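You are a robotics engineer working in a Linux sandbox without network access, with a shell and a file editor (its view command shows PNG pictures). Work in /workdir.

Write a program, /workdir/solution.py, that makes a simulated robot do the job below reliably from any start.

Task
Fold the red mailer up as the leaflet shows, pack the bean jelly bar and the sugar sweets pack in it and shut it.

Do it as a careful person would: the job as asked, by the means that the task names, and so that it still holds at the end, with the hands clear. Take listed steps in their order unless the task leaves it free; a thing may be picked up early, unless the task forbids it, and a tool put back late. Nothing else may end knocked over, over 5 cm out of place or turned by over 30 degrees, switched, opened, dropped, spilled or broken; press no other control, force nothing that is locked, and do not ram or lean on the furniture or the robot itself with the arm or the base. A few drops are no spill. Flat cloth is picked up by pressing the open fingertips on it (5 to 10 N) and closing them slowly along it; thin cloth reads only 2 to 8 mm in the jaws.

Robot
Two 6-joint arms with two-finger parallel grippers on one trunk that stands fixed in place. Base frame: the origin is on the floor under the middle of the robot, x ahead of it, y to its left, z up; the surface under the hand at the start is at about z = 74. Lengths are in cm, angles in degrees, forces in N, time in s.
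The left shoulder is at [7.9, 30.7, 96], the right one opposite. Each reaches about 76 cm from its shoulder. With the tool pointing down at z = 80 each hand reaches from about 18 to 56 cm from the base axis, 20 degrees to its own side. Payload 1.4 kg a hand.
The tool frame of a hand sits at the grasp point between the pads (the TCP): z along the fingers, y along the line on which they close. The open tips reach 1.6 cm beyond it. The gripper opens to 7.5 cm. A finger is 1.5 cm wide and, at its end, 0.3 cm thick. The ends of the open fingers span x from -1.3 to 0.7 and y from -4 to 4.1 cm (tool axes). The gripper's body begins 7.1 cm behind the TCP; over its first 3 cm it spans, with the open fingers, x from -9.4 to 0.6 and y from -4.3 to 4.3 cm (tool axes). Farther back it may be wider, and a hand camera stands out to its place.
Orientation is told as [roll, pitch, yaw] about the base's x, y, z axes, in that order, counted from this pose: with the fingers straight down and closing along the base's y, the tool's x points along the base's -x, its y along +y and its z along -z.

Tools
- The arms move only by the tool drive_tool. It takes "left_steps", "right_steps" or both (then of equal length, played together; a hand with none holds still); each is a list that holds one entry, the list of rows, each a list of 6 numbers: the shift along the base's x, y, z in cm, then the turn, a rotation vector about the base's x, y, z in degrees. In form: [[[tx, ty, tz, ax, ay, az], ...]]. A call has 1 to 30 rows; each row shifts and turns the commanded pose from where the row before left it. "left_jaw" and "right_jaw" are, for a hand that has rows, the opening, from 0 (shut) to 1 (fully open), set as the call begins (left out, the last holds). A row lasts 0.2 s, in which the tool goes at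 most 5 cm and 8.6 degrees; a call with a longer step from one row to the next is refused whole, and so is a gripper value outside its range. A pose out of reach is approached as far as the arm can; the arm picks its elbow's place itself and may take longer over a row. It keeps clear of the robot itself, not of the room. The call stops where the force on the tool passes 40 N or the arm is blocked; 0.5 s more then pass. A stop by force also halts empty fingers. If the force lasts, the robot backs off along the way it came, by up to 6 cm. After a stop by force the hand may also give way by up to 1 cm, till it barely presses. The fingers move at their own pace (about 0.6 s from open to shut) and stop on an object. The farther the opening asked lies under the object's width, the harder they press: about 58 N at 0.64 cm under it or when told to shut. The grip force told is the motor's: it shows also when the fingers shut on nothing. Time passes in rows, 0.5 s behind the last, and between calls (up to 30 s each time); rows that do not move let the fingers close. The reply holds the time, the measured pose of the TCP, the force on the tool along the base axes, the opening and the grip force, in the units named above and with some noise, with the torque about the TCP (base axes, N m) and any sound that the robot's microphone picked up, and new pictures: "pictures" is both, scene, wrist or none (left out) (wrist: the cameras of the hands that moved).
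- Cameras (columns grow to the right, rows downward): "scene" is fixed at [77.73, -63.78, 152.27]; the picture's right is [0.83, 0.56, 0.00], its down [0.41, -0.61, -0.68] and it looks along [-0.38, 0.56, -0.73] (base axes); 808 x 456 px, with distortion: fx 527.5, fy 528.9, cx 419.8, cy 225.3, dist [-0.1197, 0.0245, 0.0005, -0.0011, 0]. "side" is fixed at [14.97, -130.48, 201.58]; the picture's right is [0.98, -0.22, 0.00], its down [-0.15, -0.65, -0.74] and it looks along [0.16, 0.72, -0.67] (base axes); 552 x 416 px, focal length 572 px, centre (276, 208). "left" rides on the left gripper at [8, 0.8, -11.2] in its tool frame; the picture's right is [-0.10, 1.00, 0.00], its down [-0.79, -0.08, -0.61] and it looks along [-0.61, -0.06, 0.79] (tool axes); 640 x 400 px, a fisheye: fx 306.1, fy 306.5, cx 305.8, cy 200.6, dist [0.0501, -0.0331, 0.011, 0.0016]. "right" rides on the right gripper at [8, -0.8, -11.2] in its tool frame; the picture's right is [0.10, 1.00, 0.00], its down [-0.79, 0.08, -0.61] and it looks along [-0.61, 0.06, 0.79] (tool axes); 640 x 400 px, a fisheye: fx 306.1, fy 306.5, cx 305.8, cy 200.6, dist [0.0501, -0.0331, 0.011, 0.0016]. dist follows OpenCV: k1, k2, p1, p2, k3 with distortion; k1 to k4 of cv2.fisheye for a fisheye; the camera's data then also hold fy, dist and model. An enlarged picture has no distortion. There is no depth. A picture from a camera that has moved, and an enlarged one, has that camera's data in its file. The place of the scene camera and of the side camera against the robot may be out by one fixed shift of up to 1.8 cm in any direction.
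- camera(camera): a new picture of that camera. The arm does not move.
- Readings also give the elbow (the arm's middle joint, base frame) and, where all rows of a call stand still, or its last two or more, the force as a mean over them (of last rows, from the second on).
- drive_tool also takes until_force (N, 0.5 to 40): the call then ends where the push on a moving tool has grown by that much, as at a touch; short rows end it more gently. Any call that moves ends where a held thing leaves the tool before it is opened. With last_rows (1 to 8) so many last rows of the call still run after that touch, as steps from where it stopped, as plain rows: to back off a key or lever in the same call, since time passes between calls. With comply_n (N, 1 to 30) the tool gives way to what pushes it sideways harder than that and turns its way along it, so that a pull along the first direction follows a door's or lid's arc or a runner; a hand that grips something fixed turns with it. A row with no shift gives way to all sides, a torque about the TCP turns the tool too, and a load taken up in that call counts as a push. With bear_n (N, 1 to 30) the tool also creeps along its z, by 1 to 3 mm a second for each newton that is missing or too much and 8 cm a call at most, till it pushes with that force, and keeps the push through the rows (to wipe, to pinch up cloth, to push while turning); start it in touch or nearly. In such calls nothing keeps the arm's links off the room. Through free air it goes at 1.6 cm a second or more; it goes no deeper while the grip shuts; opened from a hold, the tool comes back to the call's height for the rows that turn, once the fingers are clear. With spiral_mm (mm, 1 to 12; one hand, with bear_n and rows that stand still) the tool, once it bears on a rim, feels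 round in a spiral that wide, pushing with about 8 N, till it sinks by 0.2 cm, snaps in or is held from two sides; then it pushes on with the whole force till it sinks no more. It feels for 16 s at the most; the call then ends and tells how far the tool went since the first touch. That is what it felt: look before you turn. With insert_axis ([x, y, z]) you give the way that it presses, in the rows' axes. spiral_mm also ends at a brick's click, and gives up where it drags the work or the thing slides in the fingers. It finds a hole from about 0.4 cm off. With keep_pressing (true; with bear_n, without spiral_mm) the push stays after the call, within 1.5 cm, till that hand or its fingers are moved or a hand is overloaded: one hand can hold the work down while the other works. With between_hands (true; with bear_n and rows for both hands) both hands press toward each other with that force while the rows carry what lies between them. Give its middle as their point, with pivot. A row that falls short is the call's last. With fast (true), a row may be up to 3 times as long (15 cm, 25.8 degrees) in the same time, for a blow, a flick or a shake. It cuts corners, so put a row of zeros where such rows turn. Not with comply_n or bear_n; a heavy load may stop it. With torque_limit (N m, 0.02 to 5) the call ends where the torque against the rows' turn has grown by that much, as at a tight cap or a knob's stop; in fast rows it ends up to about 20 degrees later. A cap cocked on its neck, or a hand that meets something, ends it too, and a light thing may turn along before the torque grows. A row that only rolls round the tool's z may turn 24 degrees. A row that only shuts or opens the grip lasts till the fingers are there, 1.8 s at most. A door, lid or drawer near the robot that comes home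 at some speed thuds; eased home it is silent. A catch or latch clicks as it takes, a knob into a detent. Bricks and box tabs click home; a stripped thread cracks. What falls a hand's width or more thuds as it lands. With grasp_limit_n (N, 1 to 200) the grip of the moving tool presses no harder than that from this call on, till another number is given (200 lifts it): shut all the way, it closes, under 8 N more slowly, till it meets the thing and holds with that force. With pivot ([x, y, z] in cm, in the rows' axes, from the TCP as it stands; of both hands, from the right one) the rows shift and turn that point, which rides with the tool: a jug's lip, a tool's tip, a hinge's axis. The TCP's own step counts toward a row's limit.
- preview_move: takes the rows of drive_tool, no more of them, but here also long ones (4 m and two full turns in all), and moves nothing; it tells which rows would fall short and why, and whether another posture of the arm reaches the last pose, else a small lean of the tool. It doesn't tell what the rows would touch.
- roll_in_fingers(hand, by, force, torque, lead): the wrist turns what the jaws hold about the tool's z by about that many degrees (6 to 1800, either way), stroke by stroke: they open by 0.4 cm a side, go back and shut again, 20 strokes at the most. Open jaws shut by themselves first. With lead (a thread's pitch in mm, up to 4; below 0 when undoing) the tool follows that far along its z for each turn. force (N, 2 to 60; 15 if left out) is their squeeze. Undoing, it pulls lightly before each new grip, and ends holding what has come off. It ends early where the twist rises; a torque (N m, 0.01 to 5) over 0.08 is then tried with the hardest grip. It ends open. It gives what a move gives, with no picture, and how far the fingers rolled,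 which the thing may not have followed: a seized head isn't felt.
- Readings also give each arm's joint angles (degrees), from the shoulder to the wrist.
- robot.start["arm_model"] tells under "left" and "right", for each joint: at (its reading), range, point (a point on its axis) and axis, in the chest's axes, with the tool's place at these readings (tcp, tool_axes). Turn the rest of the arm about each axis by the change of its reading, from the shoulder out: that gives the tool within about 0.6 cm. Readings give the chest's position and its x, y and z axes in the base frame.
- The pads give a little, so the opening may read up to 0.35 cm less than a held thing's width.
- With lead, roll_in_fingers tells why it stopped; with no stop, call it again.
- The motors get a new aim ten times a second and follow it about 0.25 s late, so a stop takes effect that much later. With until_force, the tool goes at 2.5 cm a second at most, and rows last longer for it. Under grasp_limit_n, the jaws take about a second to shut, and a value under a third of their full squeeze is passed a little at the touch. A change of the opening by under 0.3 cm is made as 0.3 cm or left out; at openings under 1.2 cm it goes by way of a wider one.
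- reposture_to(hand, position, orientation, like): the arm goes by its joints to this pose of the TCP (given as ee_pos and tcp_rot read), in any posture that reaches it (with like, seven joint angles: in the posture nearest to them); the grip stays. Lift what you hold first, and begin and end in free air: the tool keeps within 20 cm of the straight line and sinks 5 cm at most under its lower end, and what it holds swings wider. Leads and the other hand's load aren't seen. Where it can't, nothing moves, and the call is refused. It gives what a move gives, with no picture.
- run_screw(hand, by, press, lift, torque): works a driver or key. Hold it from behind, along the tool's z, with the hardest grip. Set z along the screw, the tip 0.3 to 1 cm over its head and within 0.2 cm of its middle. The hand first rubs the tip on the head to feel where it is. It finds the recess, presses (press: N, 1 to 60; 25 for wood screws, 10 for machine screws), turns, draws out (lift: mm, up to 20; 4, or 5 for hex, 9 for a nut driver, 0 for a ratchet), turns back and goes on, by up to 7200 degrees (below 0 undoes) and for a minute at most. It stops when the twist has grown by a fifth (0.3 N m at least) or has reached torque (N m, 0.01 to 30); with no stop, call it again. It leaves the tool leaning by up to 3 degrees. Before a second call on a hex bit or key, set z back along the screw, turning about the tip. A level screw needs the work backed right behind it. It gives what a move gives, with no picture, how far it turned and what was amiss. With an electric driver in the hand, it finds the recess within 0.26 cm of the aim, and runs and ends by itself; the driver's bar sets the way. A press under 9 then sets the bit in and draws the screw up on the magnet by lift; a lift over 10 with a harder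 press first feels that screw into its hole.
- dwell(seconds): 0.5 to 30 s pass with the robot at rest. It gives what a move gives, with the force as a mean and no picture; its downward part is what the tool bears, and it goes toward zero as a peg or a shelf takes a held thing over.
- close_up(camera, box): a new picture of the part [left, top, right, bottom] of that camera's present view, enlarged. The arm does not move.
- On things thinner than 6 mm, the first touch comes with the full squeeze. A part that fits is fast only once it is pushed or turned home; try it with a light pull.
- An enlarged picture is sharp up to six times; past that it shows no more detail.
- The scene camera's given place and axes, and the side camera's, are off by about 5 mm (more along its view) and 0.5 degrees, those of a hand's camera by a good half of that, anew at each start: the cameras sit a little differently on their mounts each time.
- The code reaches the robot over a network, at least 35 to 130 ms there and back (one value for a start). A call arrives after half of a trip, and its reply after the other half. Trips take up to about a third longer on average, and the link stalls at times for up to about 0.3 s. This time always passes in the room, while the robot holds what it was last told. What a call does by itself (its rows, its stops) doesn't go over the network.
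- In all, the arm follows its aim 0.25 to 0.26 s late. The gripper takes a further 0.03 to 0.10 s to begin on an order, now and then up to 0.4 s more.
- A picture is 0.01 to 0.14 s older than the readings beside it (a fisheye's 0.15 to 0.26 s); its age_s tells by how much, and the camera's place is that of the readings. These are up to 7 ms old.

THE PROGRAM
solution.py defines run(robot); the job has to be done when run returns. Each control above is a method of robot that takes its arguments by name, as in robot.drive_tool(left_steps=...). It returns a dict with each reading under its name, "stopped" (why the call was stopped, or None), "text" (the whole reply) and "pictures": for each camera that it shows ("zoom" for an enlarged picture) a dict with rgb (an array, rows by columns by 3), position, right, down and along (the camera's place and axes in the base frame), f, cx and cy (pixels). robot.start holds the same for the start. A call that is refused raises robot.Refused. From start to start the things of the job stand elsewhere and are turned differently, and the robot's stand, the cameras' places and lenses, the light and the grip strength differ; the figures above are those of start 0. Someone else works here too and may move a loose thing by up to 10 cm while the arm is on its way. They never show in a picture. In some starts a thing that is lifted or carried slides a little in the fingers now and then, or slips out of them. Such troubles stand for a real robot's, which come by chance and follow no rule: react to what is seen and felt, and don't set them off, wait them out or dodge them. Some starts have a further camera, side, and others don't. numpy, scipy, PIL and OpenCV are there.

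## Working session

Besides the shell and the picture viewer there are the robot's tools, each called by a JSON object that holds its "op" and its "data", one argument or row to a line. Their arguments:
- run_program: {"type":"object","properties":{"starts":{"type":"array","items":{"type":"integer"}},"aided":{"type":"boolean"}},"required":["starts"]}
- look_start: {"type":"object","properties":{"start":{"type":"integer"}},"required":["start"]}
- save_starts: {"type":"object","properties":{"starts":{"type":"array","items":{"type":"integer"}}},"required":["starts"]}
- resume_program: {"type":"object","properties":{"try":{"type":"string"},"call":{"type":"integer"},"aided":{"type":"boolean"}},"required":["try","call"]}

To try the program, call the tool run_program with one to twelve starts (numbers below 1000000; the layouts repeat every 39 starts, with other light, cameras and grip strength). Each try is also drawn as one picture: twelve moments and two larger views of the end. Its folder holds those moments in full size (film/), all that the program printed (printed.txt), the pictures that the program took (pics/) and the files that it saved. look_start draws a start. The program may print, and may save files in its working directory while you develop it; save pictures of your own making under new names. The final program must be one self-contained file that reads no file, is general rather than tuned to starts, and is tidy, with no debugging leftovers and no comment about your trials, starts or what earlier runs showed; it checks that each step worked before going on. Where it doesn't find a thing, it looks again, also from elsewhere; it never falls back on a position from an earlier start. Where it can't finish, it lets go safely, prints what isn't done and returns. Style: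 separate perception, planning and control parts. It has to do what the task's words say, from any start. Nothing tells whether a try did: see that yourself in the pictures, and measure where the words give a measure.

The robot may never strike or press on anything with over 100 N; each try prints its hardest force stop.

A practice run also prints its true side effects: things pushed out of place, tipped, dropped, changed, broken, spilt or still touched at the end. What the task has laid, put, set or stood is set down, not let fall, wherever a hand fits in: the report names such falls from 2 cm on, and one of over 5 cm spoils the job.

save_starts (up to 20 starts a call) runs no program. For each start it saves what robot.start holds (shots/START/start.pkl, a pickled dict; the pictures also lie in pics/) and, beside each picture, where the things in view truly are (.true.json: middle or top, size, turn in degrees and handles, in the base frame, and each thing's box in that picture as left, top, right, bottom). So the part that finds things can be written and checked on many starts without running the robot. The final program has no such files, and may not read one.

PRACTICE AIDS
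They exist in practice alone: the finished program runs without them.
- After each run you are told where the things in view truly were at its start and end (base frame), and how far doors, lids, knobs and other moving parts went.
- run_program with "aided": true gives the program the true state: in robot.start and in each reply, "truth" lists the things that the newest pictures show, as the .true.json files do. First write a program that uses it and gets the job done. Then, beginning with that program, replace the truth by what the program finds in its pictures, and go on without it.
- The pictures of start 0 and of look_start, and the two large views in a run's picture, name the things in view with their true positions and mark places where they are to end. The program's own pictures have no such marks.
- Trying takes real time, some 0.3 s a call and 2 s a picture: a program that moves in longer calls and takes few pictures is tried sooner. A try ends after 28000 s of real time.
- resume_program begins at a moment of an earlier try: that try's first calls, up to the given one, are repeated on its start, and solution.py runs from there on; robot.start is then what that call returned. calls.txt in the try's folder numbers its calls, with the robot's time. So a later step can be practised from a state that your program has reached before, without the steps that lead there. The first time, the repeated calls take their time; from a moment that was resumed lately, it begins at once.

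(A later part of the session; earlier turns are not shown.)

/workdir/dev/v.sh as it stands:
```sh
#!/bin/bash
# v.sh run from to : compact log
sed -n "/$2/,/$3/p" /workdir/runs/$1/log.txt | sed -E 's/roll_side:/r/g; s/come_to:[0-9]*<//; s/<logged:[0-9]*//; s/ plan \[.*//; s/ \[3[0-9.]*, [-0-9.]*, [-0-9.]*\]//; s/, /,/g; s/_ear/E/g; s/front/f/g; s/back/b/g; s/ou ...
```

{"op": "run_program", "data": {
  "starts": [13,27,0],
  "aided": true
}}

```text
start 13: the program ran to its end; ended at 1130 s after 752 calls; force stops 0; side effects: none; picture: runs/081_start13/film.png
truly, at the start (base frame, cm): red mailer middle [35.5, 11.1, 74.1], turned 156.0 degrees; bean jelly bar middle [38.8, 47.3, 74.9], turned 43.0 degrees; red mailer inside top [35.3, 10.8, 74.3], turned 156.0 degrees; sugar sweets pack middle [47.3, -32.5, 74.9], turned 57.0 degrees; red mailer tuck flap middle [23.9, -15.2, 74.1], turned to -0.0 degrees (shut 90.0, open 0.0); red mailer left lid wing middle [38.7, -11.7, 74.1], turned to 0.0 degrees (shut 90.0, open 0.0); red mailer lid middle [27.7, -6.7, 74.1], turned to 0.0 degrees (shut 90.0, open 0.0); red mailer right front ear middle [27.0, 25.4, 74.1], turned to -0.0 degrees (shut 90.0, open 0.0)
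truly, at the end (base frame, cm): red mailer middle [39.3, 0.1, 74.1], turned -90.0 degrees; bean jelly bar middle [38.8, 47.3, 74.9], turned 43.0 degrees; red mailer inside top [39.7, 0.1, 74.3], turned -90.0 degrees; sugar sweets pack middle [44.2, -38.5, 74.9], turned 1.0 degrees; red mailer right wall top middle [39.3, -14.4, 79.6], turned to 33.0 degrees (shut 90.0, open 0.0); red mailer left inner wall middle [39.5, 21.0, 74.2], turned to 0.4 degrees (shut 90.0, open 0.0); red mailer right inner wall middle [39.3, -11.6, 81.0], turned to 71.8 degrees (shut 90.0, open 0.0); red mailer right lid wing middle [48.4, -12.0, 86.9], turned to 1.5 degrees (shut 90.0, open 0.0); red mailer left wall top middle [39.4, 17.6, 74.2], turned to 0.1 degrees (shut 90.0, open 0.0); red mailer left lid wing middle [48.5, 12.1, 86.9], turned to 1.3 degrees (shut 90.0, open 0.0); red mailer right outer wall middle [39.3, -12.6, 76.7], turned to 53.8 degrees (shut 90.0, open 0.0); red mailer right front ear middle [35.5, -10.4, 77.3], turned to 89.8 degrees (shut 90.0, open 0.0); red mailer left front ear middle [35.6, 10.7, 77.3], turned to 88.2 degrees (shut 90.0, open 0.0); red mailer left outer wall middle [39.4, 14.1, 74.2], turned to 0.1 degrees (shut 90.0, open 0.0); red mailer right back ear middle [43.6, -10.7, 77.7], turned to 84.8 degrees (shut 90.0, open 0.0); red mailer left back ear middle [43.8, 10.9, 77.7], turned to 84.1 degrees (shut 90.0, open 0.0)
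truly, parts that move: red mailer tuck flap turns from 90 (shut) to 0 (open) degrees: -0 at the start, -0 to -0 on the way, 0 at the end; red mailer left lid wing turns from 90 (shut) to 0 (open) degrees: 0 at the start, 0 to 6.3 on the way, 1.3 at the end; red mailer lid turns from 90 (shut) to 0 (open) degrees: 0 at the start, -0.9 to 4.9 on the way, 1 at the end; red mailer right front ear turns from 90 (shut) to 0 (open) degrees: -0 at the start, -24.6 to 150.2 on the way, 89.8 at the end; red mailer front wall turns from 90 (shut) to 0 (open) degrees: 0 at the start, 0 to 146.6 on the way, 88 at the end; red mailer right outer wall turns from 90 (shut) to 0 (open) degrees: 0 at the start, -0.3 to 93.5 on the way, 53.8 at the end; red mailer right wall top turns from 90 (shut) to 0 (open) degrees: 0 at the start, 0 to 63.8 on the way, 33 at the end; red mailer right inner wall turns from 90 (shut) to 0 (open) degrees: 0 at the start, 0 to 121.8 on the way, 71.8 at the end
Stopped (lock the right side). Not done: fold the side walls, pack the sweets, bend the wings and the tuck flap, shut the lid.

start 27: the program ran to its end; ended at 1135 s after 789 calls; force stops 0; side effects: none; picture: runs/081_start27/film.png
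truly, at the start (base frame, cm): red mailer middle [46.8, -2.7, 74.1], turned -52.0 degrees; bean jelly bar middle [56.4, 26.1, 74.9], turned -165.0 degrees; red mailer inside top [47.1, -2.4, 74.3], turned -52.0 degrees; sugar sweets pack middle [54.6, -31.6, 74.9], turned 130.0 degrees; red mailer front wall middle [39.1, -8.7, 74.1], turned to 0.0 degrees (shut 90.0, open 0.0); red mailer left front ear middle [30.9, 2.0, 74.1], turned to -0.0 degrees (shut 90.0, open 0.0); red mailer right front ear middle [47.4, -19.2, 74.1], turned to -0.0 degrees (shut 90.0, open 0.0); red mailer left outer wall middle [38.2, 8.4, 74.1], turned to 0.0 degrees (shut 90.0, open 0.0); red mailer left wall top middle [36.1, 11.1, 74.1], turned to 0.0 degrees (shut 90.0, open 0.0); red mailer right outer wall middle [55.4, -13.7, 74.1], turned to 0.0 degrees (shut 90.0, open 0.0); red mailer left inner wall middle [33.9, 13.8, 74.1], turned to 0.0 degrees (shut 90.0, open 0.0); red mailer right wall top middle [57.5, -16.5, 74.1], turned to 0.0 degrees (shut 90.0, open 0.0); red mailer back wall middle [54.5, 3.4, 74.1], turned to -0.0 degrees (shut 90.0, open 0.0); red mailer right inner wall middle [59.6, -19.2, 74.1], turned to 0.0 degrees (shut 90.0, open 0.0); red mailer left back ear middle [46.1, 13.9, 74.1], turned to 0.0 degrees (shut 90.0, open 0.0); red mailer right back ear middle [62.7, -7.4, 74.1], turned to 0.0 degrees (shut 90.0, open 0.0)
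truly, at the end (base frame, cm): red mailer middle [39.2, -0.2, 74.1], turned -90.0 degrees; bean jelly bar middle [42.6, 38.6, 74.9], turned 180.0 degrees; red mailer inside top [39.6, -0.1, 74.3], turned -90.0 degrees; sugar sweets pack middle [43.4, -38.5, 74.9], turned -180.0 degrees; red mailer right wall top middle [39.3, -14.8, 79.5], turned to 36.8 degrees (shut 90.0, open 0.0); red mailer left inner wall middle [39.1, 20.8, 74.2], turned to 0.1 degrees (shut 90.0, open 0.0); red mailer right inner wall middle [39.3, -11.9, 80.8], turned to 73.0 degrees (shut 90.0, open 0.0); red mailer left wall top middle [39.1, 17.3, 74.2], turned to -0.1 degrees (shut 90.0, open 0.0); red mailer right lid wing middle [48.2, -12.2, 86.9], turned to 1.4 degrees (shut 90.0, open 0.0); red mailer left lid wing middle [48.1, 12.0, 86.9], turned to 1.3 degrees (shut 90.0, open 0.0); red mailer right outer wall middle [39.3, -12.9, 76.7], turned to 52.5 degrees (shut 90.0, open 0.0); red mailer left front ear middle [35.4, 10.4, 77.3], turned to 88.0 degrees (shut 90.0, open 0.0); red mailer right front ear middle [35.6, -10.7, 77.3], turned to 89.6 degrees (shut 90.0, open 0.0); red mailer left outer wall middle [39.2, 13.8, 74.2], turned to 0.0 degrees (shut 90.0, open 0.0); red mailer left back ear middle [43.5, 10.7, 77.7], turned to 82.8 degrees (shut 90.0, open 0.0); red mailer right back ear middle [43.6, -10.8, 77.7], turned to 86.7 degrees (shut 90.0, open 0.0)
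truly, parts that move: red mailer front wall turns from 90 (shut) to 0 (open) degrees: 0 at the start, 0 to 147.4 on the way, 88.5 at the end; red mailer left front ear turns from 90 (shut) to 0 (open) degrees: -0 at the start, -27.1 to 147.7 on the way, 88 at the end; red mailer right front ear turns from 90 (shut) to 0 (open) degrees: -0 at the start, -27.1 to 150.1 on the way, 89.6 at the end; red mailer left outer wall turns from 90 (shut) to 0 (open) degrees: 0 at the start, -2.7 to 0.9 on the way, 0 at the end; red mailer left wall top turns from 90 (shut) to 0 (open) degrees: 0 at the start, -0.3 to 0 on the way, -0.1 at the end; red mailer right outer wall turns from 90 (shut) to 0 (open) degrees: 0 at the start, -1.5 to 91.4 on the way, 52.5 at the end; red mailer left inner wall turns from 90 (shut) to 0 (open) degrees: 0 at the start, 0 to 0.1 on the way, 0.1 at the end; red mailer right wall top turns from 90 (shut) to 0 (open) degrees: 0 at the start, 0 to 70.2 on the way, 36.8 at the end
Stopped (lock the right side). Not done: fold the side walls, pack the sweets, bend the wings and the tuck flap, shut the lid.

start 0: the program ran to its end; ended at 819 s after 470 calls; force stops 0; side effects: none; picture: runs/081_start0/film.png
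truly, at the start (base frame, cm): red mailer middle [33.7, -12.4, 74.1], turned -80.0 degrees; bean jelly bar middle [48.9, 19.3, 74.9], turned 72.0 degrees; red mailer inside top [34.1, -12.3, 74.3], turned -80.0 degrees; sugar sweets pack middle [55.3, -33.0, 74.9], turned 94.0 degrees; red mailer right inner wall middle [37.3, -33.0, 74.1], turned to 0.0 degrees (shut 90.0, open 0.0); red mailer right front ear middle [26.5, -27.4, 74.1], turned to -0.0 degrees (shut 90.0, open 0.0); red mailer right wall top middle [36.7, -29.6, 74.1], turned to 0.0 degrees (shut 90.0, open 0.0); red mailer right outer wall middle [36.1, -26.2, 74.1], turned to 0.0 degrees (shut 90.0, open 0.0); red mailer left inner wall middle [30.0, 8.2, 74.1], turned to 0.0 degrees (shut 90.0, open 0.0); red mailer left wall top middle [30.6, 4.8, 74.1], turned to 0.0 degrees (shut 90.0, open 0.0); red mailer right back ear middle [45.5, -24.0, 74.1], turned to 0.0 degrees (shut 90.0, open 0.0); red mailer left outer wall middle [31.2, 1.4, 74.1], turned to 0.0 degrees (shut 90.0, open 0.0); red mailer left back ear middle [40.9, 2.5, 74.1], turned to 0.0 degrees (shut 90.0, open 0.0); red mailer front wall middle [24.0, -14.1, 74.1], turned to 0.0 degrees (shut 90.0, open 0.0)
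truly, at the end (base frame, cm): red mailer middle [39.4, 0.2, 74.2], turned -87.0 degrees; bean jelly bar middle [43.9, 38.4, 74.9], turned 0.0 degrees; red mailer inside top [39.8, 0.3, 74.3], turned -87.0 degrees; sugar sweets pack middle [42.6, -42.7, 74.9], turned 180.0 degrees; red mailer left inner wall middle [38.4, 21.1, 74.2], turned to 0.4 degrees (shut 90.0, open 0.0); red mailer right inner wall middle [40.4, -20.7, 74.2], turned to 0.1 degrees (shut 90.0, open 0.0); red mailer left wall top middle [38.6, 17.7, 74.2], turned to 0.1 degrees (shut 90.0, open 0.0); red mailer right wall top middle [40.2, -17.2, 74.2], turned to -0.0 degrees (shut 90.0, open 0.0); red mailer left front ear middle [34.6, 10.6, 77.7], turned to 88.0 degrees (shut 90.0, open 0.0); red mailer right front ear middle [35.6, -10.4, 77.7], turned to 91.0 degrees (shut 90.0, open 0.0); red mailer left outer wall middle [38.8, 14.2, 74.2], turned to 0.0 degrees (shut 90.0, open 0.0); red mailer right outer wall middle [40.1, -13.7, 74.2], turned to 0.0 degrees (shut 90.0, open 0.0); red mailer left back ear middle [46.5, 11.5, 78.3], turned to 82.7 degrees (shut 90.0, open 0.0); red mailer right back ear middle [49.3, -12.8, 75.7], turned to -1.5 degrees (shut 90.0, open 0.0); red mailer left lid wing middle [56.4, 13.1, 81.1], turned to 1.3 degrees (shut 90.0, open 0.0); red mailer front wall middle [32.2, -0.1, 77.2], turned to 78.5 degrees (shut 90.0, open 0.0)
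truly, parts that move: red mailer right inner wall turns from 90 (shut) to 0 (open) degrees: 0 at the start, 0 to 0.1 on the way, 0.1 at the end; red mailer right front ear turns from 90 (shut) to 0 (open) degrees: -0 at the start, -25.6 to 152.4 on the way, 91 at the end; red mailer right wall top turns from 90 (shut) to 0 (open) degrees: 0 at the start, -0.1 to 0.1 on the way, -0 at the end; red mailer right outer wall turns from 90 (shut) to 0 (open) degrees: 0 at the start, -0.6 to 0.8 on the way, 0 at the end; red mailer left inner wall turns from 90 (shut) to 0 (open) degrees: 0 at the start, 0 to 0.4 on the way, 0.4 at the end; red mailer left wall top turns from 90 (shut) to 0 (open) degrees: 0 at the start, 0 to 0.2 on the way, 0.1 at the end; red mailer right back ear turns from 90 (shut) to 0 (open) degrees: 0 at the start, -4.5 to 0.1 on the way, -1.5 at the end; red mailer left outer wall turns from 90 (shut) to 0 (open) degrees: 0 at the start, -1.8 to 1.1 on the way, 0 at the end
Stopped (fold the right back ear in). Not done: fold the ears in, fold the side walls, pack the sweets, bend the wings and the tuck flap, shut the lid.
```

```bash
cd /workdir; dev/v.sh 081_start13 'bend the back crease #0' 'lock the right side #1' 175 | grep -v 'drag:\|turn the bl' | sed -E 's/press_b_crease/pbc/'
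```

```text
== [47] bend the b crease #0
[154] tune_arms:1743<line_up:1859  
[165] press:1701  
[172] raise_floor:1874  
[182] raise_floor:1882 floor=6 
[196] pbc:1904 floor=134 b=-3 lid=3 roll [0.02,0.58] 
[202] pbc:1908 g0.0 at[-7.4,9.9,4.6] lid=3 f=2 b=-2 floor=132 miss [-0.1,0.2,-0.1] F [0.3,-1.6,2.3]
[205] pbc:1909 g0.0 at[-7.9,10.2,3.8] lid=0 b=0 miss [0.4,0.1,0.5] F [0.1,-2.3,4.2]
[208] pbc:1909 g0.0 at[-7.9,10.3,3.6] floor=135 miss [0.4,0.2,0.5] F [0.6,-2.2,6.7]
[211] pbc:1909 g0.0 at[-7.8,10.6,3.6]  miss [0.3,0.4,0.1] F [-2.1,-3.7,9.9]
[214] pbc:1909 g0.0 at[-7.4,11.4,3.5] oL=-2 miss [-0.1,-0.1,-0.4] F [-1.0,-4.0,10.9]
[217] pbc:1909 g0.0 at[-7.4,11.4,3.5]  miss [-0.1,-0.1,-0.3] F [-2.4,-3.7,11.1]
[222] pbc:1912 g0.0 at[-7.7,9.0,4.9] floor=127 miss [0.2,0.1,0.2] F [0.8,0.3,-2.2]
[233] raise_floor:1897 off [-0.1,-0.7,-0.0] floor=78 
== [233] bend the f crease #0
[237] grip_card:1706 lid=0 
[243] raise_f:1923 g0.2 at[1.6,-2.0,-0.3] f=89 b=66 oL=0 floor=0 miss [0.0,1.3,0.4] F [2.8,-4.3,3.4]
[246] raise_f:1928 g0.23 at[0.2,6.6,1.2] fER=-12 f=143 fEL=-12 b=51 floor=5 miss [-0.2,0.1,-1.0] F [5.1,-1.5,8.1]
[252] raise_f:1931 g0.2 at[0.6,6.6,0.0] f=95 oR=2 b=57 floor=0 miss [-0.6,0.0,0.1] F [-0.8,-0.2,0.4]
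[261] slide_home:1940<raise_f:1933 floor=0 f=89? b=58? fER=-1(T-11) fEL=1(T-11) 
== [261] fold the left f ear in #0
[265] press:1701 fER=-1(T-11) fEL=1(T-11) 
[272] fold:1716 fER=-0(T-11) fEL=1(T-11) 
[292] fold:1725<foldE:1979 f=88(T79) fER=-0(T-11) fEL=85(T88) 
== [292] fold the left b ear in #0
[296] straighten:1968 f=88(T79) fER=-0(T-11) fEL=84(T88) 
[302] straighten:1970 g0.0 at[-13.0,6.3,9.5] wingL=6 f=79 fEL=88 b=94 miss [0.3,0.2,0.5] F [-1.0,5.4,-0.3]
[305] straighten:1971 g0.0 at[-16.4,10.5,12.5] wingL=2 b=77 miss [0.2,0.2,0.3] F [0.3,3.1,-1.8]
[309] fold:1716 f=81 b=78 fER=0(T-11) fEL=83(T88) 
[329] fold:1725<foldE:1979 b=77(T65) fER=1(T-11) fEL=82(T88) bEL=84 m0.38/0.06 1s 
== [329] fold the right f ear in #0
[337] press:1701 b=67 fER=1(T-11) fEL=79(T88) 
[345] fold:1716 fER=1(T-11) fEL=78(T88) 
[365] fold:1725<foldE:1979 fER=-1(T90) fEL=78(T88) BAD
== [365] fold the right b ear in #0
[369] straighten:1968 fER=90 fEL=88 
[374] straighten:1970 g0.0 at[12.8,6.4,9.8] lid=3 fER=90 b=92 bEL=84 wingR=8 miss [-0.1,0.0,0.3] F [0.3,3.0,-1.2]
[377] straighten:1971 g0.0 at[16.2,10.5,12.6] lid=1 b=78 wingR=2 miss [-0.0,0.2,0.2] F [-1.0,-1.2,-2.0]
[381] fold:1716 b=79 
[399] fold:1725<foldE:1979 b=70 bER=84 
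== [399] lock the right side #0
== [399] raise the right side #0
[403] lift_side:1997  
[416] lift_side:2006 oR=1(T4) rimR=14(T6) 
[428] lift_side:2020 oR=52 rimR=11(T7) 
[432] straighten:1968  
[437] straighten:1970 g0.0 at[9.0,-6.7,5.3] f=92 oR=53 rimR=7 bER=85 b=68 miss [0.0,-0.2,-0.0] F [1.6,-6.3,-0.1]
[440] straighten:1971 g0.0 at[11.3,-10.2,9.0] f=88 miss [-0.1,0.2,0.1] F [-2.0,0.7,-3.0]
[444] straighten:1968 f=87 
[450] straighten:1970 g0.0 at[12.8,6.4,9.8] bER=89 b=92 wingR=8 miss [-0.1,-0.2,0.2] F [1.4,6.2,-0.1]
[453] straighten:1971 g0.0 at[16.2,10.2,12.7] bER=85 b=78 wingR=2 miss [-0.1,0.2,0.2] F [-0.9,-1.2,-1.9]
[457] r2039 b=79 
[462] r2042 g7.42 at[10.1,-1.2,11.5] oR=90 rimR=10 iR=3 bER=91 miss [0.2,0.2,-0.2] F [0.9,0.2,-2.1]
[465] r2044 g7.42 at[9.8,-1.2,10.6] rimR=13 iR=6 miss [0.2,0.2,-0.2] F [1.9,-1.2,-2.2]
[468] r2044 g7.42 at[7.3,-1.6,8.7] rimR=48 iR=13 bER=95 miss [0.3,0.6,0.2] F [4.0,-1.4,1.7]
[471] r2044 g7.42 at[6.9,-1.7,7.0] rimR=64 iR=23 bER=98 miss [0.1,0.7,0.3] F [4.7,-2.1,3.8]
[474] r2044 g5.71 at[7.1,-1.6,5.9] rimR=56 iR=53 bER=96 miss [0.1,0.6,0.2] F [2.9,-1.6,4.9]
[477] r2044 g3.83 at[7.3,-1.5,5.0] iR=67 bER=93 miss [0.4,0.5,0.2] F [0.6,-0.2,5.5]
[480] double_side:2051 g3.23 at[9.5,-1.4,4.1] rimR=52 iR=87 b=80 miss [-0.3,0.6,0.3] F [1.9,-2.6,4.9]
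[483] double_side:2051 g3.23 at[9.5,-1.3,3.3] iR=96 miss [-0.2,0.5,-0.1] F [0.7,-1.1,5.9]
[486] double_side:2051 g3.23 at[9.5,-1.1,1.8] iR=103 miss [-0.2,0.3,-0.3] F [2.1,-2.5,6.2]
[489] double_side:2051 g3.23 at[9.5,-0.9,0.8] iR=105 bER=91 miss [-0.2,0.1,-0.3] F [2.5,-2.1,3.5]
[492] double_side:2055 g0.86 at[10.5,-0.9,0.7] rimR=58 iR=122 b=82 miss [-0.6,0.1,-0.2] F [-0.8,1.0,-3.7]
[495] double_side:2056 g0.86 at[10.7,-0.8,0.7]  miss [-0.2,0.0,-0.1] F [-0.7,1.1,-1.4]
[499] seat_tabs:2066 g1.78 at[10.4,-1.0,3.3] rimR=51 iR=115 miss [0.1,0.2,0.2] F [-1.2,0.3,-2.7]
[503] seat_tabs:2068 g0.86 at[10.9,-2.0,2.1] rimR=61 iR=119 miss [-0.4,1.2,0.4] F [0.7,-0.8,28.3]
[506] seat_tabs:2069 g0.86 at[10.5,-0.7,3.0]  miss [0.3,-0.8,-0.7] F [1.7,-2.4,4.9]
[510] seat_tabs:2066 g1.78 at[10.4,-0.9,3.3] rimR=52 iR=113 miss [0.1,0.1,0.2] F [-1.0,0.2,-2.1]
[514] seat_tabs:2068 g0.92 at[10.8,-2.3,-0.0] rimR=61 iR=119 miss [-0.3,1.5,2.5] F [-2.6,2.4,14.1]
[517] seat_tabs:2069 g0.89 at[10.6,-1.3,0.5]  miss [0.2,-0.6,-0.3] F [0.1,0.2,4.9]
[521] seat_tabs:2066 g1.82 at[10.4,-1.0,3.4] rimR=51 iR=114 miss [0.1,0.2,0.1] F [-0.2,0.8,-0.1]
[525] seat_tabs:2068 g0.82 at[10.9,-2.0,2.4] rimR=59 iR=120 miss [-0.4,1.2,0.1] F [-0.3,-1.3,30.6]
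[528] seat_tabs:2069 g0.82 at[10.5,-0.7,3.5]  miss [0.4,-0.8,-0.9] F [0.8,2.1,4.4]
[532] seat_tabs:2071 g2.21 at[10.7,-1.0,7.7] oR=60 rimR=33 iR=73 bER=85 b=78 miss [-0.2,0.2,0.1] F [-0.3,0.3,-1.8]
[535] seat_tabs:2074<fold_side:2096 oR=59 rimR=42(T33) iR=65(T73) 
[538] seat_tabs:2080 g2.21 at[10.4,-3.4,13.4] oR=54 miss [-0.0,0.0,0.1] F [0.1,0.5,-1.1]
== [538] lock the right side #1
```

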